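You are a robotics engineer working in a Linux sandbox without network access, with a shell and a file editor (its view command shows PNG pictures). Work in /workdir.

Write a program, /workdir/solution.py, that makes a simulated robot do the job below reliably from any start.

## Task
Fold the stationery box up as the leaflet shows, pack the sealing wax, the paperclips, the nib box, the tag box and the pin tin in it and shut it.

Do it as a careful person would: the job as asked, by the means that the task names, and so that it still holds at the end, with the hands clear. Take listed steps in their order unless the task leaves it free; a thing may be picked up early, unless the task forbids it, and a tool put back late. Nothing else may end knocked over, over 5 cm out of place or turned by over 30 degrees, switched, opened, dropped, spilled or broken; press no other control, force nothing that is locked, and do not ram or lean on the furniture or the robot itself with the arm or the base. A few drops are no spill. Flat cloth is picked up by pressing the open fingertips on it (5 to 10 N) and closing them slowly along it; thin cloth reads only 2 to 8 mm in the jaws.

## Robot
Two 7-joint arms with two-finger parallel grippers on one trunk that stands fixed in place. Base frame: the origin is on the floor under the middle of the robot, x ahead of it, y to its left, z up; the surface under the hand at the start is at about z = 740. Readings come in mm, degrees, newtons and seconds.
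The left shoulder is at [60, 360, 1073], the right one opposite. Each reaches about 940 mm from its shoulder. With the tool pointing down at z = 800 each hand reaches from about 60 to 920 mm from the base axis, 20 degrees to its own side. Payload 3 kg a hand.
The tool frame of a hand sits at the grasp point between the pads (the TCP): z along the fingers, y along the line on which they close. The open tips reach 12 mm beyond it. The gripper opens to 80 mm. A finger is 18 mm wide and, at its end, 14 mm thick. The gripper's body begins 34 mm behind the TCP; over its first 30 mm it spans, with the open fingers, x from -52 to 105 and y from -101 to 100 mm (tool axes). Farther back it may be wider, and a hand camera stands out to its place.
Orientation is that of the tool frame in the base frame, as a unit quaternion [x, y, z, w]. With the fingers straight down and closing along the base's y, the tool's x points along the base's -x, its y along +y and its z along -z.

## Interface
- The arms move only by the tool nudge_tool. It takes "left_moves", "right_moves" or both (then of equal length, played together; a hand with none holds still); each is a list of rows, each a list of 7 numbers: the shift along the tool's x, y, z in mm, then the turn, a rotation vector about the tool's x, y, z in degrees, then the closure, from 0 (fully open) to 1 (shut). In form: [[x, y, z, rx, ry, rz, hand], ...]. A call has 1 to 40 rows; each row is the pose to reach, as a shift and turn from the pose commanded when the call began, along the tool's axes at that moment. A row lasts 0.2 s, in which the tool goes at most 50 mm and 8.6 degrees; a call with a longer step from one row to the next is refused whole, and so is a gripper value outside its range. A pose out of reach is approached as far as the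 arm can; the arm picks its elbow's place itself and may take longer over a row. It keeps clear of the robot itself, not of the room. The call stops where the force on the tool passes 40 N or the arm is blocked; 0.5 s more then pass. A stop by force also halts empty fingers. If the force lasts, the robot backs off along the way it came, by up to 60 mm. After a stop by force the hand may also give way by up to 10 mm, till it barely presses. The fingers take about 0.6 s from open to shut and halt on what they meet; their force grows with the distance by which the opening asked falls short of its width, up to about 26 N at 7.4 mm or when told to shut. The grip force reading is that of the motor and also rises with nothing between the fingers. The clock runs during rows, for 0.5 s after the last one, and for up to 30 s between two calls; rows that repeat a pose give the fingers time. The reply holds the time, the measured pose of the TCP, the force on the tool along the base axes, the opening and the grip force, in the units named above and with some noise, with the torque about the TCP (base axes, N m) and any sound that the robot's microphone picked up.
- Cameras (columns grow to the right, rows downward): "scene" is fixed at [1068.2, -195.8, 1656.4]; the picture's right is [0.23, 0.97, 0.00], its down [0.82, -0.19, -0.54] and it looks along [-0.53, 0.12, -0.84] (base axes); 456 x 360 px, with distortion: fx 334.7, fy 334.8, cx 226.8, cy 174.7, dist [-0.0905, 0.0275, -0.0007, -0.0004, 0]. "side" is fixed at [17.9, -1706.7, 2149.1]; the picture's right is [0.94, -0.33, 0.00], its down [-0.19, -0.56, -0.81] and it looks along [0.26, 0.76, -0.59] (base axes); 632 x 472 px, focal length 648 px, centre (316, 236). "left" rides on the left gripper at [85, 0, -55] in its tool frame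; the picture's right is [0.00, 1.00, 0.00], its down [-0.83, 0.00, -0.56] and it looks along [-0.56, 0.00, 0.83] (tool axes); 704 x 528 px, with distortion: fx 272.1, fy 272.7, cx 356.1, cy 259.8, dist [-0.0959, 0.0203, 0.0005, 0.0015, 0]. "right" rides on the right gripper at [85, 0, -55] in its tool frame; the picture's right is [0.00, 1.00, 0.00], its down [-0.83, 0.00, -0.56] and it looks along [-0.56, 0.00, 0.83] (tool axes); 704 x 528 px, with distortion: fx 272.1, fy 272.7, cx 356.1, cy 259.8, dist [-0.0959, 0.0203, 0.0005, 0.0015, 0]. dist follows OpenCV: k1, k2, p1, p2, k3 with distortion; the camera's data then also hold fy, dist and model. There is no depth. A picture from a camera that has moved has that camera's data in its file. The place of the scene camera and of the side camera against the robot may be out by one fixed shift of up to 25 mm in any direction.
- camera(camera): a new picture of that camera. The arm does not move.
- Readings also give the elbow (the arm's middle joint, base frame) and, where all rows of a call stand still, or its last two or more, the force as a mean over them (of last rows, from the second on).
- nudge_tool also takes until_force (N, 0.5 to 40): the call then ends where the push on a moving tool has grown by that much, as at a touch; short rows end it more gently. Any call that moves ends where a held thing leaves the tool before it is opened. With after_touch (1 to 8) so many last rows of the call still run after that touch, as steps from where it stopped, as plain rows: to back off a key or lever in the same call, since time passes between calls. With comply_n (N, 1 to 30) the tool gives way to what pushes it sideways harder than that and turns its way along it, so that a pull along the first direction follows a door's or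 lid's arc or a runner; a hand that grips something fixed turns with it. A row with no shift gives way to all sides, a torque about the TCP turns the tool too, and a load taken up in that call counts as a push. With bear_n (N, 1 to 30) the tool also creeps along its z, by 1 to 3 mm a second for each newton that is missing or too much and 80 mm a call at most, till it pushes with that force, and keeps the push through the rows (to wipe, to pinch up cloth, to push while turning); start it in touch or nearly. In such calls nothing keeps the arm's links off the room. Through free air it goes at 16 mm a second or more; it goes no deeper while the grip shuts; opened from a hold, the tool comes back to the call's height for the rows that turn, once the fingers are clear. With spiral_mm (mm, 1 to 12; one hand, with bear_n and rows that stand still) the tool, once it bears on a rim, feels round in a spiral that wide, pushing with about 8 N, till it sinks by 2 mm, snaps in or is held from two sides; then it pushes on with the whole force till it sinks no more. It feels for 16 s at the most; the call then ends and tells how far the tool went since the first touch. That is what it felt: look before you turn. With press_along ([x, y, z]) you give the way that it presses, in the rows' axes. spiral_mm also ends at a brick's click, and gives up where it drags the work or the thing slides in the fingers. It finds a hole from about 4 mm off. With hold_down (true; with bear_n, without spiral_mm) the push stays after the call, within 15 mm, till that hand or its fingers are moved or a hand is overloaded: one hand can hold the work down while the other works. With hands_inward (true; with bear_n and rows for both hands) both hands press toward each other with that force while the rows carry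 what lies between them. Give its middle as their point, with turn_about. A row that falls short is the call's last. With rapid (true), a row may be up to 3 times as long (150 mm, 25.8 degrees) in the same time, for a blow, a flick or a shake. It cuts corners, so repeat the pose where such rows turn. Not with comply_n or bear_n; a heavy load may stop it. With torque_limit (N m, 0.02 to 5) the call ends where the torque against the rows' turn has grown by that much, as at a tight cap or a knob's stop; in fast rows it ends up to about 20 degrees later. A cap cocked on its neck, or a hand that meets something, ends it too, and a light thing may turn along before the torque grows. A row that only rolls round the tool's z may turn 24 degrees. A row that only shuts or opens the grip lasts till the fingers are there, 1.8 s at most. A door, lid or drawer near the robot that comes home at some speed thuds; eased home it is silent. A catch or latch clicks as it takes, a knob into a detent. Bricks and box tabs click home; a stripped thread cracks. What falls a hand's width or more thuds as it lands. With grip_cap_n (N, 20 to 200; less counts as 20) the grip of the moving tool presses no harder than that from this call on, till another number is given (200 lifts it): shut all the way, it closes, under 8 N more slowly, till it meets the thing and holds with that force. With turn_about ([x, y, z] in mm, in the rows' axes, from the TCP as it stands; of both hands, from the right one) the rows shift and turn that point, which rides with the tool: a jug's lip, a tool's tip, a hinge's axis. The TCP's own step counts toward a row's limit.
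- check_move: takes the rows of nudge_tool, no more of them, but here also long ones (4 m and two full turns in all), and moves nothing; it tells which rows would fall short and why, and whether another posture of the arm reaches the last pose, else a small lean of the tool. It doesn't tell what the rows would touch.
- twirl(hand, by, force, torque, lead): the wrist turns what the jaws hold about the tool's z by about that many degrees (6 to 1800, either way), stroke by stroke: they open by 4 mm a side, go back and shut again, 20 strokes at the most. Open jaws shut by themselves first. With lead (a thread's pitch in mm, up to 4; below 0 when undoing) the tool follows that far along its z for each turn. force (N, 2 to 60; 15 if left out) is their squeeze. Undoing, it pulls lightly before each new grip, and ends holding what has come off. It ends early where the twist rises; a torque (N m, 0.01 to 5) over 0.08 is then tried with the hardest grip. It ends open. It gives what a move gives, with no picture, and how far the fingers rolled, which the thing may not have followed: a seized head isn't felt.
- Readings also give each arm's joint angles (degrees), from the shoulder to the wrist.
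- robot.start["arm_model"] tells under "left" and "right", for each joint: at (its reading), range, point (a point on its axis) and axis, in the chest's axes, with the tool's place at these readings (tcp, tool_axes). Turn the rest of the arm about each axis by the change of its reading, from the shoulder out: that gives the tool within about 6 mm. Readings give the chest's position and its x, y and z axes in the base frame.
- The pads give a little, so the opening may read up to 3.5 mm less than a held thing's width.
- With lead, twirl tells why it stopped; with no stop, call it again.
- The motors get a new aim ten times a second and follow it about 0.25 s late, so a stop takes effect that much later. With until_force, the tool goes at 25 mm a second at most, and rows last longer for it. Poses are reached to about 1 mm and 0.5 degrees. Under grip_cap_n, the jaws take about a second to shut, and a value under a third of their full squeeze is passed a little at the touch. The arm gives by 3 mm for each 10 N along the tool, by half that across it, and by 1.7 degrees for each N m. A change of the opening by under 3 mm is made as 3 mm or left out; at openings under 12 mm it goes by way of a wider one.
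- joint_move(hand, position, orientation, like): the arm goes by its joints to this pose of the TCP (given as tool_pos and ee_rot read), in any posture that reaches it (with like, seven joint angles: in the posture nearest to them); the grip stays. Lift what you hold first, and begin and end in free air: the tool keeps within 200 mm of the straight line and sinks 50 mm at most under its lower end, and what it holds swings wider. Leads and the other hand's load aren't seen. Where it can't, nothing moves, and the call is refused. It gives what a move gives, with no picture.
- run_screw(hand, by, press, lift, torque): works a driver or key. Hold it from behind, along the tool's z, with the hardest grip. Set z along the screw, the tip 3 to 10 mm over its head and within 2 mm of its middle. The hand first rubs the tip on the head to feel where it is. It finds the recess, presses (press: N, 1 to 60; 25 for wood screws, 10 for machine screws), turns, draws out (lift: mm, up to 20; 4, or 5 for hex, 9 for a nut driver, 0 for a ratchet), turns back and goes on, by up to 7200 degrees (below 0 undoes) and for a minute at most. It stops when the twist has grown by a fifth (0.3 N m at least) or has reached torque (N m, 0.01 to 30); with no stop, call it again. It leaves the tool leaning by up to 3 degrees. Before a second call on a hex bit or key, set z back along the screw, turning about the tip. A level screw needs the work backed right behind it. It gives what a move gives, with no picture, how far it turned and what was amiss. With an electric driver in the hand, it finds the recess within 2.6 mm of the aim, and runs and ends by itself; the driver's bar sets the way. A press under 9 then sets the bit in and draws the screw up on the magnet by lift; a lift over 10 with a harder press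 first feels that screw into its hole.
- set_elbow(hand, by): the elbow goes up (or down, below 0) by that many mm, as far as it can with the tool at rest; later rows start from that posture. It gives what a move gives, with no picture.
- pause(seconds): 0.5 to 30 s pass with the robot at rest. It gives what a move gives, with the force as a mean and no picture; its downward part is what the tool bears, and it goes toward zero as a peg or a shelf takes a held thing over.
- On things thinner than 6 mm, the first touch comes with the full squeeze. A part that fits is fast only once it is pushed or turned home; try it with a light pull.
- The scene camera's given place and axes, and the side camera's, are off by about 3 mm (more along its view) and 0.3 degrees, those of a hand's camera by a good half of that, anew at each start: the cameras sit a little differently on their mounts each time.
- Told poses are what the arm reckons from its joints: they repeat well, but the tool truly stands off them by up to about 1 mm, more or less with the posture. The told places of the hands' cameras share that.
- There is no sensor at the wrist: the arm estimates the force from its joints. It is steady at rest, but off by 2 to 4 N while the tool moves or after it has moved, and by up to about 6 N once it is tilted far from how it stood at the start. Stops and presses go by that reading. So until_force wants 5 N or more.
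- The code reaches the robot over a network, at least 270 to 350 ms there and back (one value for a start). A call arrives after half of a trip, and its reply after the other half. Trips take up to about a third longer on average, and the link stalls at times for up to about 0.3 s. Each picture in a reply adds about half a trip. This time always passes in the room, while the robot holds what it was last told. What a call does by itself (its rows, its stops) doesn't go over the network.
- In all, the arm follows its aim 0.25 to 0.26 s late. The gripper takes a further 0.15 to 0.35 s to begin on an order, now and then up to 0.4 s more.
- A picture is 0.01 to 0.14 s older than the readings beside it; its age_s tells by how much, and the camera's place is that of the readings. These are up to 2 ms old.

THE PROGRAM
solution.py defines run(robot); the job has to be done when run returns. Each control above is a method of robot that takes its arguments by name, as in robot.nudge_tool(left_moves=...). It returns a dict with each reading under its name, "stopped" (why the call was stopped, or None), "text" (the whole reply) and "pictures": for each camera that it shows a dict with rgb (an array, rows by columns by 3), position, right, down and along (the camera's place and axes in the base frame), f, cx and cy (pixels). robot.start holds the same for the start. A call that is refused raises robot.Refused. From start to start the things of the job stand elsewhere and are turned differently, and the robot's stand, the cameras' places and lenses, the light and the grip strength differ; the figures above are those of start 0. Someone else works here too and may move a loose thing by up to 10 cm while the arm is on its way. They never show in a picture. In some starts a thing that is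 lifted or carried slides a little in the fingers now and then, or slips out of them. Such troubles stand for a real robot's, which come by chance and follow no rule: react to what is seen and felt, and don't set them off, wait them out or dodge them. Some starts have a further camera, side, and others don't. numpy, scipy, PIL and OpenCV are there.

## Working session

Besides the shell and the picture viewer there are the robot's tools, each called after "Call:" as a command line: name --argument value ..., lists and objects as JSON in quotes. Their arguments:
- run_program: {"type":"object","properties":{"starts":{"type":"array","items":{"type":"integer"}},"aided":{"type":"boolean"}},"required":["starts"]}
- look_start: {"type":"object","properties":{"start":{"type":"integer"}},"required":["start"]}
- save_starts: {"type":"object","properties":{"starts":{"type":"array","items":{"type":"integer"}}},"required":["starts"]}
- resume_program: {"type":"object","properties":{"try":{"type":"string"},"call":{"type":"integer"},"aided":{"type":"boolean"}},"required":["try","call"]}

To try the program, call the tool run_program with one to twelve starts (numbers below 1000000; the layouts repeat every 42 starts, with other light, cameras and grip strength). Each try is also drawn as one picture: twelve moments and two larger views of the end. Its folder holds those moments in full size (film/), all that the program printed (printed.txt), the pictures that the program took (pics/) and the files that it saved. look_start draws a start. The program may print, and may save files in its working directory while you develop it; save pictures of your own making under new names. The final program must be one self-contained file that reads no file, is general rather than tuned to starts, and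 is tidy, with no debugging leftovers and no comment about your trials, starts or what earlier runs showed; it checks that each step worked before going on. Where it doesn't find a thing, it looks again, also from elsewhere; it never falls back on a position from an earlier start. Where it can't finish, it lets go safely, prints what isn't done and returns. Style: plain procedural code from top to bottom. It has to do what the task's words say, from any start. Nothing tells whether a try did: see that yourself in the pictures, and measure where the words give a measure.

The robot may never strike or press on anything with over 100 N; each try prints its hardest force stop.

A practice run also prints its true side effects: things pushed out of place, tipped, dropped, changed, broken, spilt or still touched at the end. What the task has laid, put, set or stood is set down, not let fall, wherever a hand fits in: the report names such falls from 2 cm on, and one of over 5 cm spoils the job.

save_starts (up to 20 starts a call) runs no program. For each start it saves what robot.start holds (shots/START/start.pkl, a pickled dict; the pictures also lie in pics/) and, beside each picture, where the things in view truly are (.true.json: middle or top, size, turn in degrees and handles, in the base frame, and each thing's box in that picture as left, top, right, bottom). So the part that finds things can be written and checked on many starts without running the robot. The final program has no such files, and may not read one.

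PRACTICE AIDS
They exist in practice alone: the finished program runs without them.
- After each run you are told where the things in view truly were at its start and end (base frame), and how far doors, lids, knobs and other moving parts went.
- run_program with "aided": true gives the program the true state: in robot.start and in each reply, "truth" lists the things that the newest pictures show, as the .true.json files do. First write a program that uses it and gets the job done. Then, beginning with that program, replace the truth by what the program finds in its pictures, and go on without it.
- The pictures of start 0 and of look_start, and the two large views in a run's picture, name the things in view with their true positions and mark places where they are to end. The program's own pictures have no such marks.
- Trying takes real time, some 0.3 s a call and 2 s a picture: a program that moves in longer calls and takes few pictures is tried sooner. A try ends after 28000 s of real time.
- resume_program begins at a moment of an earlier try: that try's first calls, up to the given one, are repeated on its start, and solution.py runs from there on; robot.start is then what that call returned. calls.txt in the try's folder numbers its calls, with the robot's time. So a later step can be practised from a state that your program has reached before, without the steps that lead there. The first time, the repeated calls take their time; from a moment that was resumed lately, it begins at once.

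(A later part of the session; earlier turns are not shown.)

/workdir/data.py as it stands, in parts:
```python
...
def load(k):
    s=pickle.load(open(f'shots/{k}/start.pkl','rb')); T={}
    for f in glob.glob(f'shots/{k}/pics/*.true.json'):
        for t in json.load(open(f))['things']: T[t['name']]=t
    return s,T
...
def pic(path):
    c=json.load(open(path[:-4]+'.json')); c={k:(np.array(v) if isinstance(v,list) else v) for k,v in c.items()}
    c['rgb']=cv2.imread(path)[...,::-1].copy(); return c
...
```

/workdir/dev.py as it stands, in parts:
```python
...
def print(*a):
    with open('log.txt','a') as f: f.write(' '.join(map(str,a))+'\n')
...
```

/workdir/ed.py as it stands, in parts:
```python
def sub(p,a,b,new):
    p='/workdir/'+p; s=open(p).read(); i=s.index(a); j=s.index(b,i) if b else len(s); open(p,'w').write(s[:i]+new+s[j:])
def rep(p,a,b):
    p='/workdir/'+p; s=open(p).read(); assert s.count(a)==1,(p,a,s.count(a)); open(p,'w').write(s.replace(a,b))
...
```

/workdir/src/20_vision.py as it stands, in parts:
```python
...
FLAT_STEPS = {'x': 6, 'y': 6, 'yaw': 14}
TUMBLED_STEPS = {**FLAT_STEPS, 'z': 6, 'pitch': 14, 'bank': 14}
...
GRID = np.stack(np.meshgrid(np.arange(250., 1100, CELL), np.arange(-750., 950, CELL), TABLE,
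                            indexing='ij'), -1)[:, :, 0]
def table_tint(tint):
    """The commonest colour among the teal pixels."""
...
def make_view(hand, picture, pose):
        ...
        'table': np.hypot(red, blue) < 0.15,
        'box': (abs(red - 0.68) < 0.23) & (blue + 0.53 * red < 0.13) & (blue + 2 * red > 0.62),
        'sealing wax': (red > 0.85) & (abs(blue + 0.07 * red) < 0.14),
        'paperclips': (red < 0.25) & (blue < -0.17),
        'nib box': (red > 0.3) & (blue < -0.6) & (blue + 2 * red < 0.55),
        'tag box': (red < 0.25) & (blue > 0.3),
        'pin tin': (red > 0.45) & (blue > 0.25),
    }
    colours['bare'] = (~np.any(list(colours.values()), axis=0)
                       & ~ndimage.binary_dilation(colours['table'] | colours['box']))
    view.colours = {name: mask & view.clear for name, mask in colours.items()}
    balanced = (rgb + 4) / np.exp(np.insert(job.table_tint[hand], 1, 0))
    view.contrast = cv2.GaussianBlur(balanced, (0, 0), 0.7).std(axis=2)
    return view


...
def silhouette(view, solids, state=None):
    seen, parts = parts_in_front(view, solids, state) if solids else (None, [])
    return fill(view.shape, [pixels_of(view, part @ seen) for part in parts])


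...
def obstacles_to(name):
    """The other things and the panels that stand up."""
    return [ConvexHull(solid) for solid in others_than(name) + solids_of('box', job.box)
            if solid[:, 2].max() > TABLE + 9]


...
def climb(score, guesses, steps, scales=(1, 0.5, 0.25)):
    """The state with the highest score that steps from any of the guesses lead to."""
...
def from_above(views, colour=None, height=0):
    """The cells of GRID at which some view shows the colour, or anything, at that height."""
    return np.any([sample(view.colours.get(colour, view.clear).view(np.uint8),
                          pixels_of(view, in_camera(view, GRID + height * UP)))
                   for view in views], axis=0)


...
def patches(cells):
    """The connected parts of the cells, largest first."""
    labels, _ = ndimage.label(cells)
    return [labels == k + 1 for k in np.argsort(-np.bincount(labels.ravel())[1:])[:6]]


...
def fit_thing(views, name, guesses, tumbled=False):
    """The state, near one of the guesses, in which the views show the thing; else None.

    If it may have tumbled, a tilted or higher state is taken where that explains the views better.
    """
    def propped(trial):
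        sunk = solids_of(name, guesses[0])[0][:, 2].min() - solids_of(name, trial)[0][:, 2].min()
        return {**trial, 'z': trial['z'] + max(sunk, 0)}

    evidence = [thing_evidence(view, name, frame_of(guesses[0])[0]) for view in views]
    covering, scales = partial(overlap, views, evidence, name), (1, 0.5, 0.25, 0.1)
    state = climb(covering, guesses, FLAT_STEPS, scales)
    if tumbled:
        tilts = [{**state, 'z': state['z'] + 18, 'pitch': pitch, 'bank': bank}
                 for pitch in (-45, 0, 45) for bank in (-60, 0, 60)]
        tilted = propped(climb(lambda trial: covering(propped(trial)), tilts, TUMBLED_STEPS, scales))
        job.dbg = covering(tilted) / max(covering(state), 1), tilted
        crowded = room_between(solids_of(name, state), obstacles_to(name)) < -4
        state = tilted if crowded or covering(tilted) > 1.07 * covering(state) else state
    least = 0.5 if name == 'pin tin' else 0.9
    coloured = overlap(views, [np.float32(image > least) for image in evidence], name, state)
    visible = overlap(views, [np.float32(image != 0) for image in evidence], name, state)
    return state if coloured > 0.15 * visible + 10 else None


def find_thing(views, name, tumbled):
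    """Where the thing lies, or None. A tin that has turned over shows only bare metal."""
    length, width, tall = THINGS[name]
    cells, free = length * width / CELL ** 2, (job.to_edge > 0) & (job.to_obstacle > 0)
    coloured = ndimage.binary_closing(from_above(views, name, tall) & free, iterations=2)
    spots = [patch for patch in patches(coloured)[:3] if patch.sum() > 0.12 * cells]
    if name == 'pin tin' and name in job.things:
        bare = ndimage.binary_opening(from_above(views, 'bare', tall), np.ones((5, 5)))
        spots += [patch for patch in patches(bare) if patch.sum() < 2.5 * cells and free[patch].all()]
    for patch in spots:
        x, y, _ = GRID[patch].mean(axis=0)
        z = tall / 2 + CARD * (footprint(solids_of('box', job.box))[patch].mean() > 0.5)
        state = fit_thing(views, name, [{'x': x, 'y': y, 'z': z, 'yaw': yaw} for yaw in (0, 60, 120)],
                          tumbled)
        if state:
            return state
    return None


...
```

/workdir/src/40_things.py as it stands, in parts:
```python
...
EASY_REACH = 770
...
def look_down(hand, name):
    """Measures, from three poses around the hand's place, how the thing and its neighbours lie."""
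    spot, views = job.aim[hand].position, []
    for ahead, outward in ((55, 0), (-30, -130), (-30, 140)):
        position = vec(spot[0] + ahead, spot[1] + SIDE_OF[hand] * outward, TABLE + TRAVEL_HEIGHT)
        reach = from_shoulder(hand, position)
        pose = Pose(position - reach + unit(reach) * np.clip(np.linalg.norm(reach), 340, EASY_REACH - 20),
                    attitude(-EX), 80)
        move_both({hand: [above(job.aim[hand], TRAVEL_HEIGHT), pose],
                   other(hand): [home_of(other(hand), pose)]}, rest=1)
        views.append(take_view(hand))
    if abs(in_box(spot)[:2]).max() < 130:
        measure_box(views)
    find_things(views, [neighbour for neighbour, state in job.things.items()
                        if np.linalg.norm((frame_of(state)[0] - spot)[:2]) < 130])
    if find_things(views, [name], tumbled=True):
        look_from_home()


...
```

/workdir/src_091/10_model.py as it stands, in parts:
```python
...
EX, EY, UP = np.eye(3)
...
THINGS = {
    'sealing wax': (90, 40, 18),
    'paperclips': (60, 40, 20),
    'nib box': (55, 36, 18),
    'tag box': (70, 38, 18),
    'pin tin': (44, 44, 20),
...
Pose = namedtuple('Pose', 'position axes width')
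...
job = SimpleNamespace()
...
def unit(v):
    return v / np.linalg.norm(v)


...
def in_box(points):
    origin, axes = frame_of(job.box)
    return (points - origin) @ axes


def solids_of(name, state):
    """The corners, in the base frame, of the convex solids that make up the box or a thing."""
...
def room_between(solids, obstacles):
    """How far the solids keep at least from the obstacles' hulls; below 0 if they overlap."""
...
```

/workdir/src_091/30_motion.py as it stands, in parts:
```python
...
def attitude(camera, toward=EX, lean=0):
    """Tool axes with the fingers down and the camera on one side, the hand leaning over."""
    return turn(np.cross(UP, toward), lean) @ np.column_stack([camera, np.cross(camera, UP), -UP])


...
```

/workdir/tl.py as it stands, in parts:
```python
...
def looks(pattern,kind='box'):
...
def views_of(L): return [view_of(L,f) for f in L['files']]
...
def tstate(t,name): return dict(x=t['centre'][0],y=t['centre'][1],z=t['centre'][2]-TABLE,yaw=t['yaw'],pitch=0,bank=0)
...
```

```bash
cd /workdir && cat tw.py; cat tl.py | head -40; cat tt.py; cat ed.py
```

```text
"""tw.py pattern call : whole views of a things look"""
from tl import *
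for L in looks(sys.argv[1],'things'):
    if L['n']==int(sys.argv[2]) and L.get('tumbled'):
        job.box=L['box']; vs=views_of(L); mosaic(draw(L,vs,'box',job.box)+[painted(v) for v in vs],n=3,scale=.75)
"""replays the box looks of runs offline"""
import time,sys,re
from data import *
exec(''.join(open(f).read() for f in sorted(glob.glob('src/*.py'))))
def short(k): return {'front ear+':'fe+','front ear-':'fe-','back ear+':'be+','back ear-':'be-'}.get(k,k)
def fmt(s): return ' '.join(f'{short(k)}={v:.0f}' if k not in('x','y','yaw','z') else f'{v:.1f}' for k,v in s.items())
def looks(pattern,kind='box'):
    for d in sorted(glob.glob('runs/'+pattern)):
        fs=sorted([f for f in hand_pics(d) if '/000' not in f],key=lambda f:int(f.split('/')[-1].split('_')[0]))
        if not glob.glob(d+'/pics/000*'): fs=fs[1:]
        for L in pickle.load(open(d+'/looks.pkl','rb')):
            if L['kind']!=kind: continue
            if '081' in d and 311<L['n']<480: L['pics']=([L['pics'][0]-1]+L['pics'])[:3 if kind=='box' else 2]
            job.table_tint=L['tint']; job.mount=L['mount']; L['files']=[fs[k] for k in L['pics']]; L['dir']=d
            yield L
def width_at(d,n,hand):
    w=80
    for l in open(d+'/log.txt'):
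        m=re.match(r'  (\d+) \d+s',l)
        if m and int(m[1])>n: break
        m=m and re.search(r'\|'+hand[0]+r' \[[^]]*\] F\[[^]]*\]( w(\d+))?',l)
        if m: w=float(m[2] or 0)
    return w
MOUNT=np.array([[0,1,0],[-.829,0,-.559],[-.559,0,.829]])
def pose_of(c,w):
    A=np.array([c[k] for k in('right','down','along')]).T@MOUNT; return Pose(c['position']-A@[84,-.8,-55],A,w)
def view_of(L,f):
    h=f.split('_')[-1][:-4]; c=pic(f); w=L['widths'][L['files'].index(f)] if 'widths' in L else width_at(L['dir'],L['n'],h); v=make_view(h,c,pose_of(c,w)); v.pose=pose_of(c,w); return v
def views_of(L): return [view_of(L,f) for f in L['files']]
def mosaic(ims,name='pics/m11.png',n=2,scale=1):
    ims=[cv2.resize(i,None,fx=scale,fy=scale,interpolation=cv2.INTER_AREA) for i in ims]; ims+=[0*ims[0]]*(-len(ims)%n); cv2.imwrite(name,np.vstack([np.hstack(ims[i:i+n]) for i in range(0,len(ims),n)]))
def draw(L,views,name,state):
    o=[]
    for f,v in zip(L['files'],views):
        c=pic(f); im=cv2.undistort(c['rgb'],v.lens,c['dist'])[...,::-1].copy()
        seen,parts=parts_in_front(v,solids_of(name,state))
        for p in parts: cv2.polylines(im,[cv2.convexHull(np.int32(pixels_of(v,p@seen).round()))],True,(255,0,255))
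        cv2.drawContours(im,cv2.findContours(np.uint8(~v.clear),1,1)[0],-1,(0,255,255))
        o.append(im)
    return o
"""replays tumbled thing looks: tt.py pattern [calls]"""
from tl import *
from multiprocessing import Pool
def one(d):
    only=list(map(int,sys.argv[2:])); ims=[]; out=[]; errs=[]
    third={L['n']:L for L in looks(d[5:],'box') if len(L['pics'])==3}
    st=pickle.load(open(d+'/states.pkl','rb')); st=list(st.values())[0]; job.to_edge=np.float64(st['to_edge']); job.to_obstacle=np.float64(st['to_obstacle'])
    for L in looks(d[5:],'things'):
        if (only and L['n'] not in only) or not L.get('tumbled'): continue
        job.box=L['box']; job.things=dict(L['things']); L3=third.get(L['n'],L); vs=views_of(L3); name=L['names'][0]
        s=find_thing(vs,name,True); t=L['truth'].get(name)
        if not s or not t: out.append(f"{d[5:]} {L['n']} {name} none {bool(s)}"); continue
        tl=lambda s:np.degrees(np.arccos(min(abs(frame_of(s)[1][2,2]),1))); tt=min(t['tilt'],180-t['tilt'])
        e=np.array([*(frame_of(s)[0]-t['centre']),tl(s)-tt]); r,f=getattr(job,'dbg',(1,s))
        if tt>3 or t['centre'][2]>756 or abs(e).max()>2.5 or r>1.04: out.append(f"{d[5:]} {L['n']} {name} true z{t['centre'][2]-740:.0f} t{tt} err{e} ratio {r:.3f} free{np.array([*(frame_of(f)[0]-t['centre']),tl(f)-tt])}")
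        else: errs.append([*e[:2],r])
        if only: ims+=draw(L3,vs,name,s)+[painted(v) for v in vs]
    if ims: mosaic(ims,n=3,scale=.75)
    return out,errs
if __name__=='__main__':
    cv2.setNumThreads(0)
    R=Pool(4).map(one,[d for p in sys.argv[1].split(',') for d in sorted(glob.glob('runs/'+p))])
    print('\n'.join(l for o,_ in R for l in o)); E=np.array([e for _,es in R for e in es])
    if len(E): print(len(E),'others: rms',np.sqrt((E[:,:2]**2).mean(0)))
def sub(p,a,b,new):
    p='/workdir/'+p; s=open(p).read(); i=s.index(a); j=s.index(b,i) if b else len(s); open(p,'w').write(s[:i]+new+s[j:])
def rep(p,a,b):
    p='/workdir/'+p; s=open(p).read(); assert s.count(a)==1,(p,a,s.count(a)); open(p,'w').write(s.replace(a,b))
M,V,MO,T,B,F,P,R=['src/'+n+'.py' for n in '10_model 20_vision 30_motion 40_things 45_blank 50_fold 60_pack 90_run'.split()]
```

```bash
cd /workdir && sed -n 40,70p tl.py; grep -nE "SEEN|MISSING|^DO|DROP" runs/093_start22/log.txt | cut -c1-200 | head -60
```

```text
    return o

PAINT={'table':(120,120,0),'box':(60,130,190),'sealing wax':(0,0,255),'paperclips':(0,255,0),'nib box':(0,255,255),'tag box':(255,0,0),'pin tin':(255,0,255)}
def painted(v):
    im=np.full(v.shape+(3,),255,np.uint8); im[~v.clear]=90
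    for n,m in v.colours.items(): im[m]=PAINT[n]
    return im
def tstate(t,name): return dict(x=t['centre'][0],y=t['centre'][1],z=t['centre'][2]-TABLE,yaw=t['yaw'],pitch=0,bank=0)
np.set_printoptions(suppress=True,linewidth=200,formatter={'float_kind':lambda x:f'{x:.1f}'})
if __name__=='__main__':
    only=list(map(int,sys.argv[2:])); ims=[]
    for L in looks(sys.argv[1]):
        if only and L['n'] not in only: continue
        job.box=dict(L['before']); views=views_of(L); t=time.time()
        try: measure_box(views,L['expected'])
        except Trouble as e: print(e)
        st=L['true']; keys=['x','y','yaw',*(L['expected'] or {})]
        ev=[abs((job.box.get(k,0)-st[k]+180)%360-180)/{'x':1.5,'y':1.5,'yaw':.8}.get(k,6) for k in keys if k in st]
        if only or max(ev+[0])>1: print(L['dir'][5:],L['n'],len(views),fmt({k:job.box.get(k,0) for k in keys[3:]}),'ERR',fmt({k:(job.box.get(k,0)-st[k]+180)%360-180 for k in keys if k in st}),f'{time.time()-t:.1f}s')
        if only: ims+=draw(L,views,'box',job.box)
    if ims:
        ims+=[0*ims[0]]*(len(ims)%2); cv2.imwrite('pics/m11.png',np.vstack([np.hstack(ims[i:i+2]) for i in range(0,len(ims),2)]))
6:DO 10 put_aside left tag box [-139.0 343.6 9.0]
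24:SEEN 29 tag box [-145.5 362.6 9.0] yaw161 tilt0 err[-0.3 0.5 0.0 0.0] 0.8s
26:DO 29 put_aside right sealing wax [-87.4 -243.8 9.0]
43:SEEN 48 sealing wax [-49.9 -426.0 9.0] yaw160 tilt0 err[-0.5 0.6 0.0 0.0] 0.8s
45:DO 48 put_aside left nib box [-186.3 214.1 9.0]
62:SEEN 67 nib box [-40.8 379.2 9.0] yaw62 tilt0 err[-0.4 0.5 0.0 0.0] 0.8s
110:DO 118 put_aside right pin tin [-68.9 -277.9 10.0]
128:SEEN 137 pin tin [-92.4 -279.2 10.0] yaw30 tilt0 err[-1.2 0.8 0.0 0.0] 1.6s
341:DO 363 pack left tag box [-56.4 415.9 9.0]
349:   ~ DROP at [33.8 175.3 208.0]
359:SEEN 379 tag box [19.7 356.5 9.0] yaw52 tilt0 err[-10.2 11.6 0.0 0.0] 0.8s
361:DO 379 pack left tag box [19.7 356.5 9.0]
368:SEEN 387 tag box [30.4 347.2 9.0] yaw86 tilt0 err[-0.7 1.1 0.0 0.0] 1.1s
370:DO 387 pack left tag box [30.4 347.2 9.0]
388:SEEN 406 tag box [44.4 -26.3 11.8] yaw90 tilt0 err[-0.7 -0.6 -0.2 0.0] 1.0s
390:DO 406 pack right pin tin [-93.4 -282.1 10.0]
398:   ~ DROP at [43.0 36.4 84.1]
406:SEEN 421 pin tin [40.6 60.7 12.8] yaw8 tilt0 err[-0.8 1.6 -0.2 0.0] 1.7s
408:DO 421 pack right pin tin [40.6 60.7 12.8]
427:SEEN 440 pin tin [41.9 38.0 12.8] yaw17 tilt0 err[-1.1 1.2 -0.2 0.0] 1.8s
429:DO 440 pack right sealing wax [-33.8 -380.5 9.0]
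437:   ~ DROP at [-37.0 -87.0 85.9]
445:THINGS 455 pin tin MISSING 0.1s
446:SEEN 455 sealing wax [-41.5 -143.8 9.0] yaw1 tilt0 err[-2.2 -0.5 0.0 0.0] 1.2s
448:DO 455 pack right sealing wax [-41.5 -143.8 9.0]
466:THINGS 474 pin tin MISSING 0.1s
467:SEEN 474 sealing wax [-38.8 0.9 11.8] yaw1 tilt0 err[-1.3 1.7 -0.2 0.0] 1.0s
469:DO 474 pack left nib box [51.0 421.7 9.0]
477:   ~ DROP at [-36.0 -30.9 91.9]
487:THINGS 490 pin tin MISSING 0.3s
488:SEEN 490 nib box [-36.1 -3.5 26.2] yaw180 tilt70 err[0.1 -2.4 -3.8 70.0] 1.1s
490:DO 490 put_aside right nib box [-36.1 -3.5 26.2]
509:SEEN 509 nib box [-92.8 -268.6 9.0] yaw0 tilt0 err[-0.9 0.8 0.0 0.0] 0.9s
511:DO 509 pack right nib box [-92.8 -268.6 9.0]
529:THINGS 528 pin tin MISSING 0.3s
530:SEEN 528 nib box [-36.5 -43.5 11.8] yaw179 tilt0 err[-1.2 1.4 -0.2 0.0] 1.0s
532:DO 528 pack right paperclips [119.7 -336.1 10.0]
540:   ~ DROP at [-34.0 43.4 84.0]
549:THINGS 544 pin tin MISSING 0.4s
550:SEEN 544 paperclips [-36.3 50.7 12.8] yaw166 tilt0 err[-1.0 2.0 -0.2 0.0] 1.0s
552:DO 544 shove right paperclips [-36.3 50.7 12.8]
566:THINGS 555 paperclips [-2.4 46.4 12.8] yaw166 tilt0 err[0.3 0.7 -0.2 0.0]; pin tin MISSING 0.5s
567:SEEN 555 paperclips [-2.3 45.8 15.6] yaw166 tilt7 err[0.3 0.1 2.6 7.1] 0.9s
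569:DO 555 shove right paperclips [-2.3 45.8 15.6]
589:THINGS 566 sealing wax [-37.1 0.1 11.8] yaw1 tilt0 err[-0.7 1.3 -0.2 0.0]; paperclips [-3.9 46.1 12.8] yaw165 tilt0 err[-0.5 0.2 -0.2 0.0]; nib box [-35.2 -43.6 11.8] yaw0 tilt0 err[-0.8 0.7 -0.2 
590:SEEN 566 paperclips [-3.9 46.1 12.8] yaw165 tilt0 err[-0.5 0.2 -0.2 0.0] 0.8s
592:DO 566 shove right pin tin [71.5 32.7 12.8]
609:SEEN 577 pin tin [29.7 60.7 12.8] yaw41 tilt0 err[-1.2 1.2 -0.2 0.0] 1.3s
611:DO 577 shove right pin tin [29.7 60.7 12.8]
625:SEEN 588 pin tin [56.8 38.8 12.8] yaw10 tilt0 err[-1.3 0.5 -0.2 0.0] 1.3s
627:DO 588 pack right pin tin [56.8 38.8 12.8]
635:SEEN 598 pin tin [56.8 38.2 12.8] yaw2 tilt0 err[-1.2 0.2 -0.2 0.0] 1.6s
637:DO 598 pack right pin tin [56.8 38.2 12.8]
662:THINGS 619 pin tin MISSING 0.4s
663:SEEN 619 pin tin MISSING 0.0s
671:DO 624 shove right pin tin [42.2 42.0 12.8]
687:SEEN 635 pin tin [201.3 386.3 24.0] yaw62 tilt61 err[163.1 323.8 11.0 60.6] 1.4s
689:DO 635 pack right paperclips [-22.3 53.7 12.8]
708:SEEN 654 paperclips [-34.8 45.0 12.8] yaw179 tilt0 err[-0.5 0.7 -0.2 0.0] 1.0s
710:DO 654 put_aside left pin tin [200.9 386.9 24.0]
```

```bash
cd /workdir && sed -i "s/'pin tin':(255,0,255)}/'pin tin':(255,0,255),'bare':(200,200,200)}/" tl.py && python3 tw.py 093_start22 474 && echo ok
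```

```text
ok
```

View /workdir/pics/m11.png

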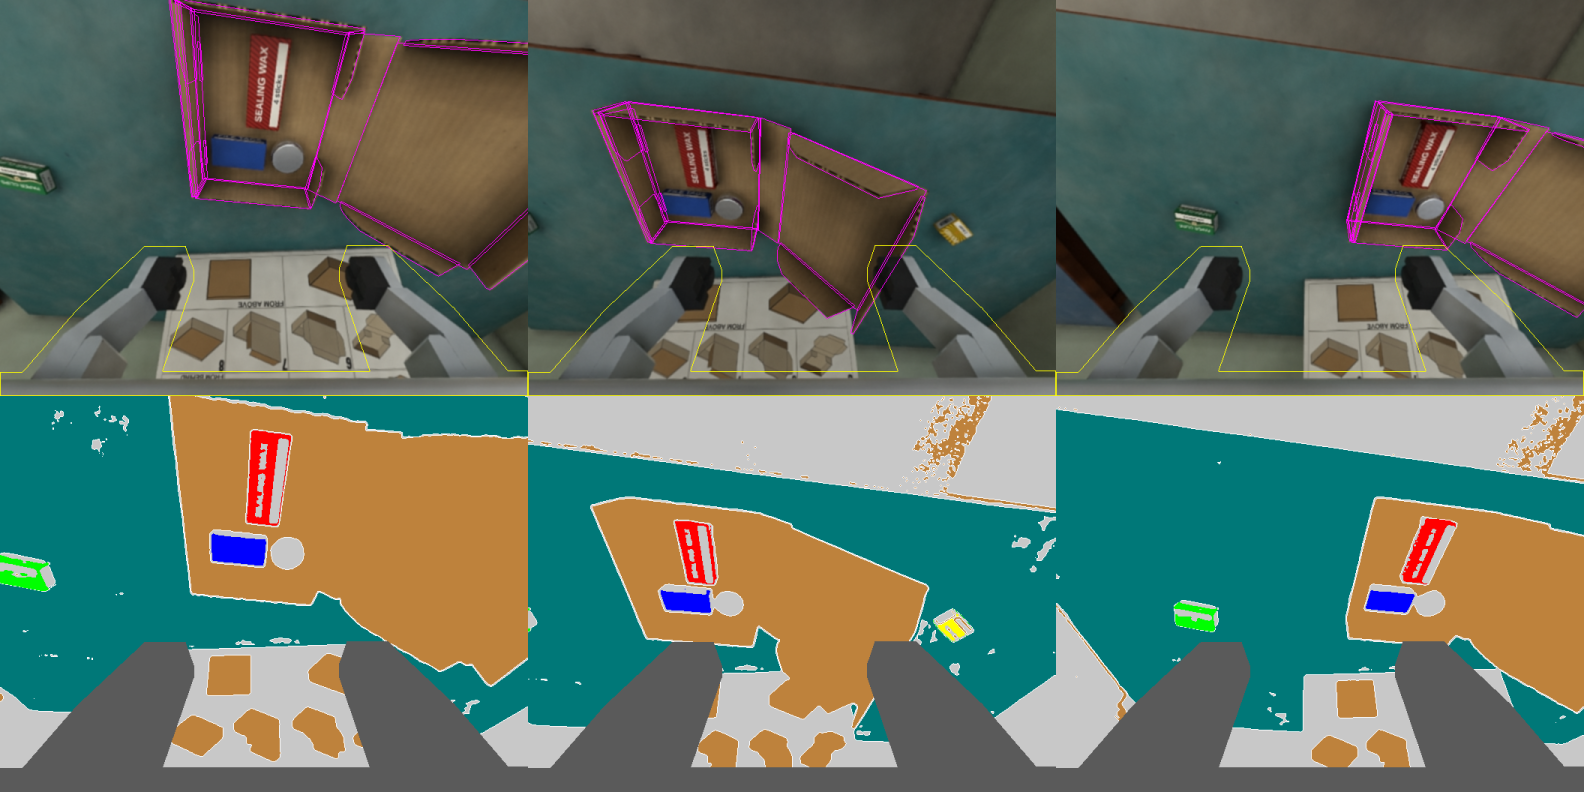

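```bash
cd /workdir && cat > t1.py <<'E'
from tl import *
d='runs/093_start22'
st=pickle.load(open(d+'/states.pkl','rb')); st=list(st.values())[0]; job.to_edge=np.float64(st['to_edge']); job.to_obstacle=np.float64(st['to_obstacle'])
for L in looks('093_start22','things'):
    if L['n'] in (474,619,635) and L.get('tumbled'):
        job.box=L['box']; job.things=dict(L['things']); vs=views_of(L)
        free=(job.to_edge > 0) & (job.to_obstacle > 0)
        bare = ndimage.binary_opening(from_above(vs, 'bare', 20), np.ones((5, 5)))
        lab,n=ndimage.label(bare); print(L['n'],n)
        for k in range(n):
            p=lab==k+1; print('  ',p.sum(),in_box(GRID[p].mean(0)),free[p].mean().round(2))
E
python3 t1.py; ls runs/093_start10; cat runs/093_start10/printed.txt | tail -30 | cut -c1-400
```

```text
474 8
   1073 [-169.9 28.4 0.0] 0.03
   306 [-186.6 340.2 0.0] 0.0
   76 [39.1 36.8 0.0] 1.0
   884 [320.6 -595.2 0.0] 0.27
   53 [204.4 241.6 0.0] 0.94
   2919 [354.6 57.7 0.0] 0.17
   814 [293.9 764.0 0.0] 0.4
   100 [499.3 -548.7 0.0] 0.08
619 10
   80 [-119.4 227.4 0.0] 0.14
   126 [-127.4 365.5 0.0] 0.0
   40 [-15.0 38.3 0.0] 1.0
   71 [40.4 42.1 0.0] 1.0
   25 [88.7 343.3 0.0] 1.0
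   78 [210.8 394.1 0.0] 1.0
   3382 [377.3 71.3 0.0] 0.17
   385 [406.3 -598.4 0.0] 0.36
   860 [332.8 754.8 0.0] 0.38
   190 [506.0 -571.2 0.0] 0.3
635 8
   40 [-12.4 27.8 0.0] 1.0
   65 [71.2 47.6 0.0] 1.0
   30 [188.9 374.1 0.0] 1.0
   3619 [373.7 84.5 0.0] 0.22
   35 [218.5 402.4 0.0] 1.0
   272 [426.0 -595.8 0.0] 0.34
   634 [339.5 745.3 0.0] 0.43
   167 [509.8 -571.2 0.0] 0.24
calls.txt
film
film.png
joints.txt
log.txt
looks.pkl
pics
printed.txt
solution.py
states.pkl
```

```bash
cd /workdir && grep -nE "tag box" runs/093_start10/log.txt | cut -c1-200 | tail -30; awk '/^DO .* pack .* tag box/{f=1} f&&n++<70' runs/093_start10/log.txt | cut -c1-170
```

```text
5:THINGS 10 sealing wax [156.9 -489.5 9.0] yaw174 tilt0 err[0.7 -1.6 0.0 0.0]; paperclips [149.9 -309.3 10.0] yaw115 tilt0 err[1.3 -0.7 0.0 0.0]; nib box [-92.5 383.9 9.0] yaw88 tilt0 err[0.7 -0.6 0.0
311:DO 331 pack left tag box [146.8 507.6 9.0]
318:   = 339 tag box held [-0.2 -0.0 7.3 0.0]
321:   = 340 tag box free [626.0 -93.0 12.0 0.0]
328:SEEN 347 tag box [43.3 -20.9 11.8] yaw91 tilt0 err[1.4 0.5 -0.2 0.0] 1.1s
330:DO 347 pack right tag box [43.3 -20.9 11.8]
337:   = 355 tag box held [0.2 0.3 7.1 0.0]
340:   = 357 tag box free [629.0 -96.0 12.0 0.0]
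348:SEEN 364 tag box [46.1 -24.4 11.8] yaw90 tilt0 err[1.0 -0.5 -0.2 0.0] 1.1s
350:DO 364 pack right tag box [46.1 -24.4 11.8]
357:   = 372 tag box held [-0.8 0.4 6.9 0.0]
362:   = 376 tag box free [629.0 -96.0 12.0 0.0]
368:SEEN 383 tag box [46.2 -25.3 11.8] yaw90 tilt0 err[1.3 -1.5 -0.2 0.0] 1.2s
473:   ~ 472 tag box free [645.0 -73.0 12.0 0.0] was [629.0 -96.0 12.0 0.0]
479:THINGS 478 sealing wax [-37.2 -0.2 11.8] yaw0 tilt0 err[0.8 -0.0 -0.2 0.0]; nib box [-47.7 25.1 11.8] yaw91 tilt0 err[-2.5 -19.2 -9.2 -90.0]; tag box [47.3 -26.4 11.8] yaw90 tilt0 err[2.0 -1.1 -0.
490:   ~ 483 tag box free [668.0 -50.0 12.0 0.0] was [645.0 -73.0 12.0 0.0]
496:THINGS 489 sealing wax [-37.5 -1.3 11.8] yaw0 tilt0 err[0.4 -0.4 -0.2 0.0]; nib box [-43.9 24.5 11.8] yaw105 tilt0 err[1.2 -21.4 -9.2 -90.0]; tag box [47.1 -26.9 11.8] yaw90 tilt0 err[2.6 -1.1 -0.
507:   ~ 494 tag box free [648.0 -27.0 12.0 0.0] was [668.0 -50.0 12.0 0.0]
525:   ~ 505 tag box free [642.0 -17.0 12.0 0.0] was [648.0 -27.0 12.0 0.0]
544:   ~ 516 tag box free [655.0 -28.0 12.0 0.0] was [642.0 -17.0 12.0 0.0]
567:THINGS 533 nib box [-16.6 32.4 11.8] yaw21 tilt0 err[6.9 -8.8 -9.2 -90.0]; tag box [47.5 -26.9 11.8] yaw90 tilt0 err[1.4 -0.8 -0.2 0.0] 0.6s
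DO 331 pack left tag box [146.8 507.6 9.0]
  332 786s pick>come_over |l [146.6 507.6 206.1] F[-1  2 -1] w80 |r [-37.8 -161.0 253.7] F[ 0 -1  0] w80 | 
  334 789s pack>pick |l [148.5 509.5 59.2] F[2 1 0] w52 | 
  336 791s pack>pick |l [147.4 509.8 44.4] F[ 1 -1 -2] w52 | 
  337 794s pick>lower |l [147.1 509.7 9.4] F[ 1  0 -1] w52 | 
  338 795s pick>lower |l [147.1 509.5 4.4] F[ 0 -1  0] w52 | 
  339 797s pick>set_width |l [147.1 509.6 4.3] F[0 0 0] w37 g22 | 
   = 339 tag box held [-0.2 -0.0 7.3 0.0]
   ~ DROP at [45.0 -25.0 84.0]
  340 807s pack>carry |l [43.9 -25.1 73.8] F[-1  1 -1] |r [-28.8 -378.1 253.2] F[ 0 -1  0] w80 | back=38
   = 340 tag box free [626.0 -93.0 12.0 0.0]
  341 810s pack>carry |l [43.9 -25.1 73.8] F[-1  1 -1] |r [-28.8 -378.1 253.2] F[ 0 -1  1] w80 | 
A step broke off: a thing has slipped from the fingers.
  342 815s _>look_down |l [80.4 -10.5 208.2] F[ 1  0 -2] w80 |r [-29.4 -365.3 253.3] F[ 2 -2  0] w80 | 
  344 818s _>look_down |l [-13.8 -123.3 207.8] F[1 1 1] w80 |r [-24.0 -473.7 253.6] F[ 2 -1  0] w80 | 
  346 822s _>look_down |l [9.1 113.3 208.7] F[ 2  0 -2] w80 |r [-35.2 -237.9 253.2] F[-1 -1  1] w80 | 
LOOK 347 584.9 -69.9 -2.3 ERR 0.2 -0.5 -0.2 0.7s
SEEN 347 tag box [43.3 -20.9 11.8] yaw91 tilt0 err[1.4 0.5 -0.2 0.0] 1.1s
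MARK 347 822s down [30  1 -1] [-1  7  1]
DO 347 pack right tag box [43.3 -20.9 11.8]
  348 828s pick>come_over |l [-56.4 325.2 254.1] F[ 1  2 -2] w80 |r [42.9 -20.9 208.2] F[ 0 -1  1] w80 | 
  350 832s pack>pick |r [43.3 -19.7 62.3] F[ 1 -3  1] w44 | 
  352 834s pack>pick |r [43.0 -21.1 46.6] F[ 0 -1  1] w44 | 
  353 836s pick>lower |r [43.1 -21.3 11.8] F[ 0 -1  0] w44 | 
  354 838s pick>lower |r [43.0 -21.2 7.0] F[-1 -1  1] w44 | 
  355 840s pick>set_width |r [43.2 -21.2 7.1] F[ 0 -1  2] w37 g23 | 
   = 355 tag box held [0.2 0.3 7.1 0.0]
  356 842s pack>carry |l [-56.6 321.5 254.4] F[2 2 0] w80 |r [44.6 -24.7 71.9] F[ 1 -1  1] w37 | 
  357 844s pack>lower |r [45.8 -25.1 34.0] F[ 1 -1  0] w22 | 
   = 357 tag box free [629.0 -96.0 12.0 0.0]
   ! 357 ['stopped in row 9 (right hand): the held thing left the tool; the commanded pose is now the measured one']
  358 846s lower>wait |l [-56.5 321.5 254.3] F[2 2 0] w80 |r [45.8 -25.2 34.0] F[ 1 -1  0] | 
A step broke off: stopped in row 9 (right hand): the held thing left the tool; the commanded pose is now the measured one.
  359 851s _>look_down |l [-57.3 320.8 253.2] F[ 2  2 -1] w80 |r [99.9 -23.1 207.8] F[ 1 -2  1] w80 | 
  361 854s _>look_down |l [-63.2 450.7 253.1] F[ 1  2 -1] w80 |r [10.4 103.4 208.2] F[ 0 -2  1] w80 | 
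  363 858s _>look_down |l [-56.5 298.3 253.5] F[ 2  1 -2] w80 |r [20.9 -166.3 207.9] F[ 0 -1  0] w80 | 
LOOK 364 584.8 -70.5 -2.1 ERR -0.1 -1.2 -0.1 0.7s
SEEN 364 tag box [46.1 -24.4 11.8] yaw90 tilt0 err[1.0 -0.5 -0.2 0.0] 1.1s
MARK 364 858s down [19 -4  0] [13  0  0]
DO 364 pack right tag box [46.1 -24.4 11.8]
  365 865s pick>come_over |l [-56.7 322.2 253.1] F[ 2  0 -1] w80 |r [45.7 -24.5 207.6] F[ 0 -2  1] w80 | 
  367 867s pack>pick |r [45.8 -22.8 62.2] F[ 2 -2  1] w46 | 
  369 870s pack>pick |r [45.9 -24.5 46.9] F[0 0 1] w46 | 
  370 872s pick>lower |r [45.4 -24.2 11.8] F[ 1 -2  0] w46 | 
  371 874s pick>lower |r [45.4 -24.7 6.7] F[ 0 -2  0] w46 | 
  372 876s pick>set_width |r [45.5 -24.7 6.9] F[ 0 -3  0] w37 g23 | 
   = 372 tag box held [-0.8 0.4 6.9 0.0]
  373 878s pack>carry |l [-56.7 322.2 253.1] F[3 0 0] w80 |r [44.6 -25.1 71.7] F[ 0 -1  1] w37 | 
  374 881s pack>lower |r [45.6 -25.1 12.0] F[ 1 -1  1] w37 | 
  375 882s pack>lower |r [45.5 -25.2 7.1] F[ 0 -1  1] w37 | 
  376 884s let_go>set_width |r [45.5 -25.2 7.0] F[ 0 -1  1] w44 g0 | 
   = 376 tag box free [629.0 -96.0 12.0 0.0]
  377 886s pack>let_go |r [45.5 -25.4 36.9] F[ 0 -3  0] w44 | 
  378 891s _>look_down |l [-56.6 322.3 253.1] F[ 2  0 -1] w80 |r [100.8 -23.1 208.1] F[-1 -2  1] w80 | 
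  380 894s _>look_down |l [-60.8 451.8 253.1] F[1 0 0] w80 |r [11.5 104.0 208.7] F[ 1 -1  0] w80 | 
  382 898s _>look_down |l [-56.0 298.5 253.2] F[ 1  1 -1] w80 |r [19.7 -165.8 208.3] F[ 0 -1  1] w80 | 
LOOK 383 585.0 -70.5 -2.1 ERR 0.1 -1.2 -0.1 0.7s
SEEN 383 tag box [46.2 -25.3 11.8] yaw90 tilt0 err[1.3 -1.5 -0.2 0.0] 1.2s
MARK 383 898s down [18 -2  0] [17 -4  1]
DO 383 pack right pin tin [-96.2 -263.8 10.0]
  384 904s pick>come_over |l [-56.2 298.5 253.3] F[1 1 0] w80 |r [-96.9 -263.2 208.5] F[ 1 -2  0] w80 | 
  386 907s pack>pick |r [-95.8 -262.5 60.1] F[ 1 -1  0] w58 | 
  388 909s pack>pick |r [-95.0 -262.2 45.3] F[-1 -2  2] w58 | 
  389 912s pick>lower |r [-95.0 -262.2 9.5] F[ 0 -1  0] w58 | 
  390 913s pick>lower |r [-95.1 -261.8 5.2] F[0 0 1] w58 | 
  391 915s pick>set_width |r [-95.3 -261.8 5.0] F[0 0 0] w42 g24 | 
   = 391 pin tin held [1.1 0.8 7.0 0.0]
   ~ DROP at [43.0 -82.7 86.0]
  392 924s pack>carry |l [-59.2 388.5 253.0] F[ 1 -1 -2] w80 |r [41.9 42.5 72.0] F[ 1 -1  2] | 
   = 392 pin tin free [627.0 -217.0 10.0 0.0]
```

```bash
cd /workdir && grep -nE "^   [=~].*(nib box|paperclips|pin tin)" runs/093_start22/log.txt | cut -c1-160 | tail -50; tail -30 runs/093_start22/calls.txt | cut -c1-200 | head -5
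```

```text
52:   = 56 nib box held [-1.5 -0.3 7.4 0.0]
57:   = 60 nib box free [741.0 344.0 9.0 0.0]
117:   = 126 pin tin held [1.1 0.0 7.6 0.0]
122:   = 130 pin tin free [515.0 -340.0 10.0 0.0]
397:   = 414 pin tin held [0.6 -0.7 6.7 0.0]
400:   = 415 pin tin free [688.0 -15.0 13.0 180.0]
415:   = 429 pin tin held [6.1 -0.0 7.7 180.0]
420:   = 433 pin tin free [687.0 -37.0 13.0 180.0]
476:   = 482 nib box held [-0.3 -0.5 7.3 0.0]
479:   = 483 nib box free [605.0 -67.0 30.0 0.0]
498:   = 498 nib box held [-2.7 0.7 3.7 0.0]
504:   = 502 nib box free [519.0 -327.0 9.0 0.0]
518:   = 517 nib box held [-0.3 0.3 7.9 0.0]
523:   = 521 nib box free [601.0 -109.0 12.0 0.0]
539:   = 536 paperclips held [-1.2 -0.9 6.9 0.0]
542:   = 537 paperclips free [612.0 -16.0 13.0 0.0]
560:   ~ 549 paperclips free [645.0 -23.0 13.0 0.0] was [612.0 -16.0 13.0 0.0]
561:   ~ 549 pin tin free [694.0 -38.0 13.0 180.0] was [687.0 -37.0 13.0 180.0]
576:   ~ 560 paperclips free [618.0 -14.0 13.0 0.0] was [645.0 -23.0 13.0 0.0]
577:   ~ 560 nib box free [576.0 -100.0 12.0 0.0] was [601.0 -109.0 12.0 0.0]
579:   ~ 560 pin tin free [668.0 -30.0 13.0 180.0] was [694.0 -38.0 13.0 180.0]
582:   ~ 561 paperclips free [613.0 -14.0 13.0 0.0] was [618.0 -14.0 13.0 0.0]
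583:   ~ 561 nib box free [572.0 -100.0 12.0 0.0] was [576.0 -100.0 12.0 0.0]
585:   ~ 561 pin tin free [665.0 -30.0 13.0 180.0] was [668.0 -30.0 13.0 180.0]
601:   ~ 571 paperclips free [596.0 -3.0 13.0 0.0] was [613.0 -14.0 13.0 0.0]
603:   ~ 571 pin tin free [649.0 -1.0 13.0 180.0] was [665.0 -30.0 13.0 180.0]
619:   ~ 582 pin tin free [673.0 -25.0 13.0 180.0] was [649.0 -1.0 13.0 180.0]
644:   = 606 pin tin held [1.3 -0.9 6.6 180.0]
656:   = 612 pin tin free [658.0 -21.0 13.0 180.0]
678:   ~ 629 paperclips free [599.0 -2.0 13.0 0.0] was [596.0 -3.0 13.0 0.0]
679:   ~ 629 nib box free [575.0 -97.0 12.0 0.0] was [572.0 -100.0 12.0 0.0]
681:   ~ 629 pin tin free [693.0 -18.0 13.0 180.0] was [658.0 -21.0 13.0 180.0]
696:   = 643 paperclips held [1.9 0.2 7.0 0.0]
701:   = 647 paperclips free [585.0 -9.0 13.0 0.0]
727:   ~ 670 paperclips free [582.0 -10.0 13.0 0.0] was [585.0 -9.0 13.0 0.0]
728:   = 670 pin tin held [5.7 2.3 6.9 180.0]
731:   ~ 671 paperclips free [554.0 -20.0 45.0 16.0] was [582.0 -10.0 13.0 0.0]
732:   ~ 671 nib box free [550.0 -107.0 31.0 16.0] was [575.0 -97.0 12.0 0.0]
736:   ~ 672 paperclips free [550.0 -20.0 14.0 2.0] was [554.0 -20.0 45.0 16.0]
737:   ~ 672 nib box free [543.0 -108.0 13.0 2.0] was [550.0 -107.0 31.0 16.0]
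742:   = 674 pin tin free [658.0 -26.0 13.0 180.0]
684 1578.5 s nudge_tool
685 1578.8 s camera
686 1581.4 s nudge_tool
687 1581.7 s camera
688 1585.0 s nudge_tool
```

```bash
cd /workdir && cat > t1.py <<'E'
from tl import *
for d in sorted(glob.glob('runs/09[123]*')):
  done=0
  for L in looks(d[5:],'things'):
    t=L['truth'].get('pin tin')
    if L.get('tumbled') and t and t['tilt']>170 and done<3:
        done+=1
        for f,v in zip(L['files'],views_of(L)):
            c=pic(f); rgb=cv2.undistort(np.float32(c['rgb']),v.lens,c['dist']); logs=np.log(cv2.GaussianBlur(rgb,(0,0),1)+4); tint=logs[...,[0,2]]-logs[...,[1]]-job.table_tint[v.hand]
            m=cv2.erode(silhouette(v,solids_of('pin tin',tstate(t,'pin tin'))),None,iterations=3)>0
            h=np.hypot(*np.moveaxis(tint,-1,0))
            tab=ndimage.binary_fill_holes(v.colours['table'])&v.colours['bare']&(h<.3)
            if (m&v.clear).any(): print(d[5:],L['n'],v.hand,np.round(job.table_tint[v.hand]*100),np.round(100*np.percentile(h[m&v.clear],[5,25,50,75])),tab.sum(),np.round(100*np.percentile(h[tab],[50,90,99])) if tab.any() else '')
E
python3 t1.py
```

```text
093_start22 421 right [-40.0 -4.0] [40.0 40.0 40.0 40.0] 1389 [17.0 20.0 21.0]
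093_start22 421 right [-40.0 -4.0] [40.0 40.0 40.0 42.0] 1511 [17.0 19.0 20.0]
093_start22 421 right [-40.0 -4.0] [38.0 38.0 39.0 42.0] 2294 [16.0 18.0 29.0]
093_start22 440 right [-40.0 -4.0] [40.0 40.0 40.0 40.0] 1467 [18.0 21.0 22.0]
093_start22 440 right [-40.0 -4.0] [40.0 40.0 40.0 42.0] 1256 [17.0 19.0 21.0]
093_start22 440 right [-40.0 -4.0] [37.0 38.0 38.0 41.0] 1965 [16.0 18.0 30.0]
093_start22 455 right [-40.0 -4.0] [39.0 39.0 40.0 40.0] 1400 [17.0 25.0 30.0]
093_start22 455 right [-40.0 -4.0] [41.0 41.0 42.0 44.0] 312 [16.0 18.0 29.0]
093_start22 455 right [-40.0 -4.0] [38.0 38.0 39.0 46.0] 466 [20.0 29.0 30.0]
```

```bash
cd /workdir && cat > e.py <<'E'
from ed import *
rep(V,"""    colours['bare'] = (~np.any(list(colours.values()), axis=0)
""","""    colours['bare'] = (~np.any(list(colours.values()), axis=0) & (np.hypot(red, blue) > 0.26)
""")
sub(V,"    if tumbled:\n        tilts","    least = 0.5","""    if tumbled:
        _, width, tall = THINGS[name]
        resting = [{**state, 'z': state['z'] + 19}] + [
            {**state, 'z': state['z'] + (width - tall) / 2, 'bank': 90, 'yaw': yaw} for yaw in (0, 60, 120)]
        tilts = [{**state, 'z': state['z'] + 18, 'pitch': pitch, 'bank': bank}
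                 for pitch in (-45, 0, 45) for bank in (-60, 0, 60)]
        for rival in (climb(covering, resting, FLAT_STEPS, scales),
                      propped(climb(lambda trial: covering(propped(trial)), tilts, TUMBLED_STEPS, scales))):
            crowded = room_between(solids_of(name, state), obstacles_to(name)) < -4
            state = rival if crowded or covering(rival) > 1.07 * covering(state) else state
""")
rep(V,"""        spots += [patch for patch in patches(bare) if patch.sum() < 2.5 * cells and free[patch].all()]
""","""        enclosed = bare & ~ndimage.binary_propagation(~free, mask=bare)
        spots += [patch for patch in patches(enclosed) if patch.sum() < 2.5 * cells]
""")
rep(T,"""        pose = Pose(position - reach + unit(reach) * np.clip(np.linalg.norm(reach), 340, EASY_REACH - 20),
                    attitude(-EX), 80)
""","""        position += unit(reach) * np.clip(np.linalg.norm(reach), 340, EASY_REACH - 20) - reach
        pose = Pose(position, attitude(-EX), 80)
""")
E
python3 e.py && ./build.py && time python3 tt.py '091*,092*,093*' 2>&1 | cut -c1-100
```

```text
long lines [468, 472]
multiprocessing.pool.RemoteTraceback: 
"""
Traceback (most recent call last):
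  File "/workdir/tt.py", line 7, in one
    st=pickle.load(open(d+'/states.pkl','rb')); st=list(st.values())[0]; job.to_edge=np.float64(st['
                   ~~~~^^^^^^^^^^^^^^^^^^^^^^
FileNotFoundError: [Errno 2] No such file or directory: 'runs/092_start0/states.pkl'
"""

The above exception was the direct cause of the following exception:

Traceback (most recent call last):
  File "/workdir/tt.py", line 22, in <module>
    R=Pool(4).map(one,[d for p in sys.argv[1].split(',') for d in sorted(glob.glob('runs/'+p))])
FileNotFoundError: [Errno 2] No such file or directory: 'runs/092_start0/states.pkl'
real	1m22.579s
user	2m32.650s
sys	0m0.540s
```

```bash
cd /workdir && sed -i 's/ ratio {r:.3f} free{np.array(\[\*(frame_of(f)\[0\]-t\[.centre.\]),tl(f)-tt\])}//; s/Pool(4)/Pool(2)/' tt.py && time python3 tt.py '091*,093*' 2>&1 | cut -c1-100
```

```text
091_start38 407 pin tin true z31 t0 err[-2.3 -1.2 0.8 0.0]
091_start38 417 pin tin true z24 t49 err[-6.8 1.4 2.4 5.9]
091_start38 427 pin tin true z24 t47 err[-7.1 -1.5 2.9 15.8]
091_start38 436 pin tin true z24 t47 err[-3.8 -2.7 1.7 -0.3]
091_start38 445 pin tin true z24 t47 err[-3.3 -2.6 1.9 1.6]
091_start38 454 pin tin true z24 t47 err[-3.7 -2.8 1.7 -0.3]
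091_start38 463 pin tin true z24 t47 err[-4.0 -2.4 1.1 -3.9]
091_start38 472 pin tin true z24 t47 err[-3.8 -2.7 1.7 -0.2]
091_start38 481 pin tin true z24 t47 err[-4.0 -1.2 -11.2 -47.0]
091_start38 490 pin tin true z24 t47 err[-3.7 -1.2 -11.2 -47.0]
091_start38 499 pin tin true z24 t47 err[-3.8 -3.0 1.5 -1.7]
091_start38 508 pin tin true z24 t47 err[-3.8 -3.0 1.5 -1.6]
091_start38 517 pin tin true z24 t47 err[-3.7 -2.9 1.7 0.0]
091_start38 526 pin tin true z24 t47 err[-3.5 -2.6 1.8 1.0]
091_start38 535 pin tin true z24 t47 err[-3.3 -2.5 1.9 1.6]
091_start38 544 pin tin true z24 t47 err[-3.1 -2.8 1.9 1.5]
091_start38 553 pin tin true z24 t47 err[-3.8 -2.6 1.4 -2.0]
091_start38 562 pin tin true z24 t47 err[-3.6 -2.1 1.7 -0.3]
091_start38 571 pin tin true z24 t47 err[-4.1 -1.9 -10.7 -45.6]
091_start38 580 pin tin true z24 t47 err[-3.6 -3.0 1.9 1.5]
091_start38 589 pin tin true z24 t47 err[-3.9 -1.2 -9.9 -43.5]
091_start38 598 pin tin true z24 t47 err[-3.5 -3.1 1.7 -0.3]
091_start6 339 tag box true z34 t54 err[4.1 -6.3 -4.5 -18.2]
091_start6 389 pin tin true z23 t34 err[-1.9 0.5 -2.4 -10.7]
093_start10 467 nib box true z21 t90 err[-11.6 -20.3 15.6 -8.9]
093_start10 478 nib box true z21 t90 err[1.1 -1.2 -0.2 0.0]
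093_start10 489 nib box true z21 t90 err[1.8 -1.9 -0.2 0.0]
093_start10 500 nib box true z21 t90 err[0.7 -1.6 -0.2 0.0]
093_start10 511 nib box true z21 t90 err[1.1 -1.3 -0.2 0.0]
093_start10 522 nib box true z21 t90 err[-0.1 -0.8 0.1 -2.0]
093_start10 533 nib box true z21 t90 err[0.9 -1.9 -0.2 0.0]
093_start10 544 nib box true z21 t90 err[0.8 -2.0 0.3 -3.4]
093_start10 563 nib box true z18 t90 err[0.8 0.0 0.0 0.0]
093_start10 574 nib box true z18 t90 err[0.1 -0.5 0.0 0.0]
093_start10 585 nib box true z18 t90 err[0.7 0.1 0.0 0.0]
093_start10 595 nib box true z18 t90 err[-0.3 0.1 0.0 0.0]
093_start10 606 nib box true z18 t90 err[-0.2 -0.6 0.0 0.0]
093_start10 616 nib box true z18 t90 err[0.4 0.0 0.0 0.0]
093_start10 626 nib box true z18 t90 err[-0.2 0.2 0.0 0.0]
093_start10 637 nib box true z18 t90 err[-0.8 -1.3 0.0 0.0]
093_start10 648 nib box true z18 t90 err[0.4 -0.0 0.0 0.0]
093_start22 379 tag box true z9 t0 err[-10.2 11.6 0.0 0.0]
093_start22 490 nib box true z30 t0 err[0.1 -2.4 -3.8 70.0]
093_start22 555 paperclips true z13 t0 err[0.3 0.1 2.6 7.1]
093_start22 662 pin tin true z13 t0 err[-0.3 4.0 -0.2 0.0]
093_start22 689 pin tin none False
093_start22 701 pin tin none False
093_start22 711 pin tin none False
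093_start38 395 pin tin true z26 t56 err[0.6 -2.0 -1.2 34.0]
093_start38 414 pin tin true z25 t87 err[0.2 0.2 -1.2 1.6]
093_start38 425 pin tin true z25 t87 err[1.0 -0.7 -1.5 0.9]
093_start38 436 pin tin true z25 t86 err[0.6 -0.7 -1.5 1.8]
093_start38 447 pin tin true z25 t86 err[0.7 1.3 -0.9 1.0]
093_start38 458 pin tin true z25 t88 err[0.6 0.5 -0.6 0.0]
093_start38 469 pin tin true z25 t88 err[0.7 -0.2 -1.5 1.9]
093_start38 480 pin tin true z25 t88 err[0.6 -0.7 0.0 0.6]
093_start38 491 pin tin true z25 t88 err[0.9 -1.2 -0.9 0.2]
093_start38 502 pin tin true z25 t88 err[0.1 0.5 -1.5 0.8]
093_start38 513 pin tin true z25 t88 err[1.0 -0.9 0.0 1.4]
093_start38 524 pin tin true z25 t88 err[0.7 -0.6 -1.5 0.1]
093_start38 535 pin tin true z25 t88 err[-0.3 -0.4 -0.9 0.9]
093_start38 546 pin tin true z25 t88 err[0.3 1.7 -0.9 -3.9]
093_start38 557 pin tin true z25 t88 err[0.7 -1.3 -1.5 0.0]
093_start38 568 pin tin true z25 t88 err[1.7 -2.1 0.0 -0.2]
093_start38 579 pin tin true z25 t88 err[0.3 -0.8 -0.9 0.6]
093_start38 590 pin tin true z25 t88 err[0.3 -0.8 -1.5 -0.5]
093_start38 601 pin tin true z25 t87 err[0.4 -0.4 -1.5 0.5]
093_start38 612 pin tin true z25 t87 err[0.1 1.1 0.0 1.4]
093_start38 623 pin tin true z25 t88 err[0.4 -0.1 -1.5 1.8]
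093_start38 634 pin tin true z25 t88 err[0.7 -0.9 -1.5 -0.6]
53 others: rms [0.9 1.0]
real	1m29.639s
user	2m43.788s
sys	0m0.286s
```

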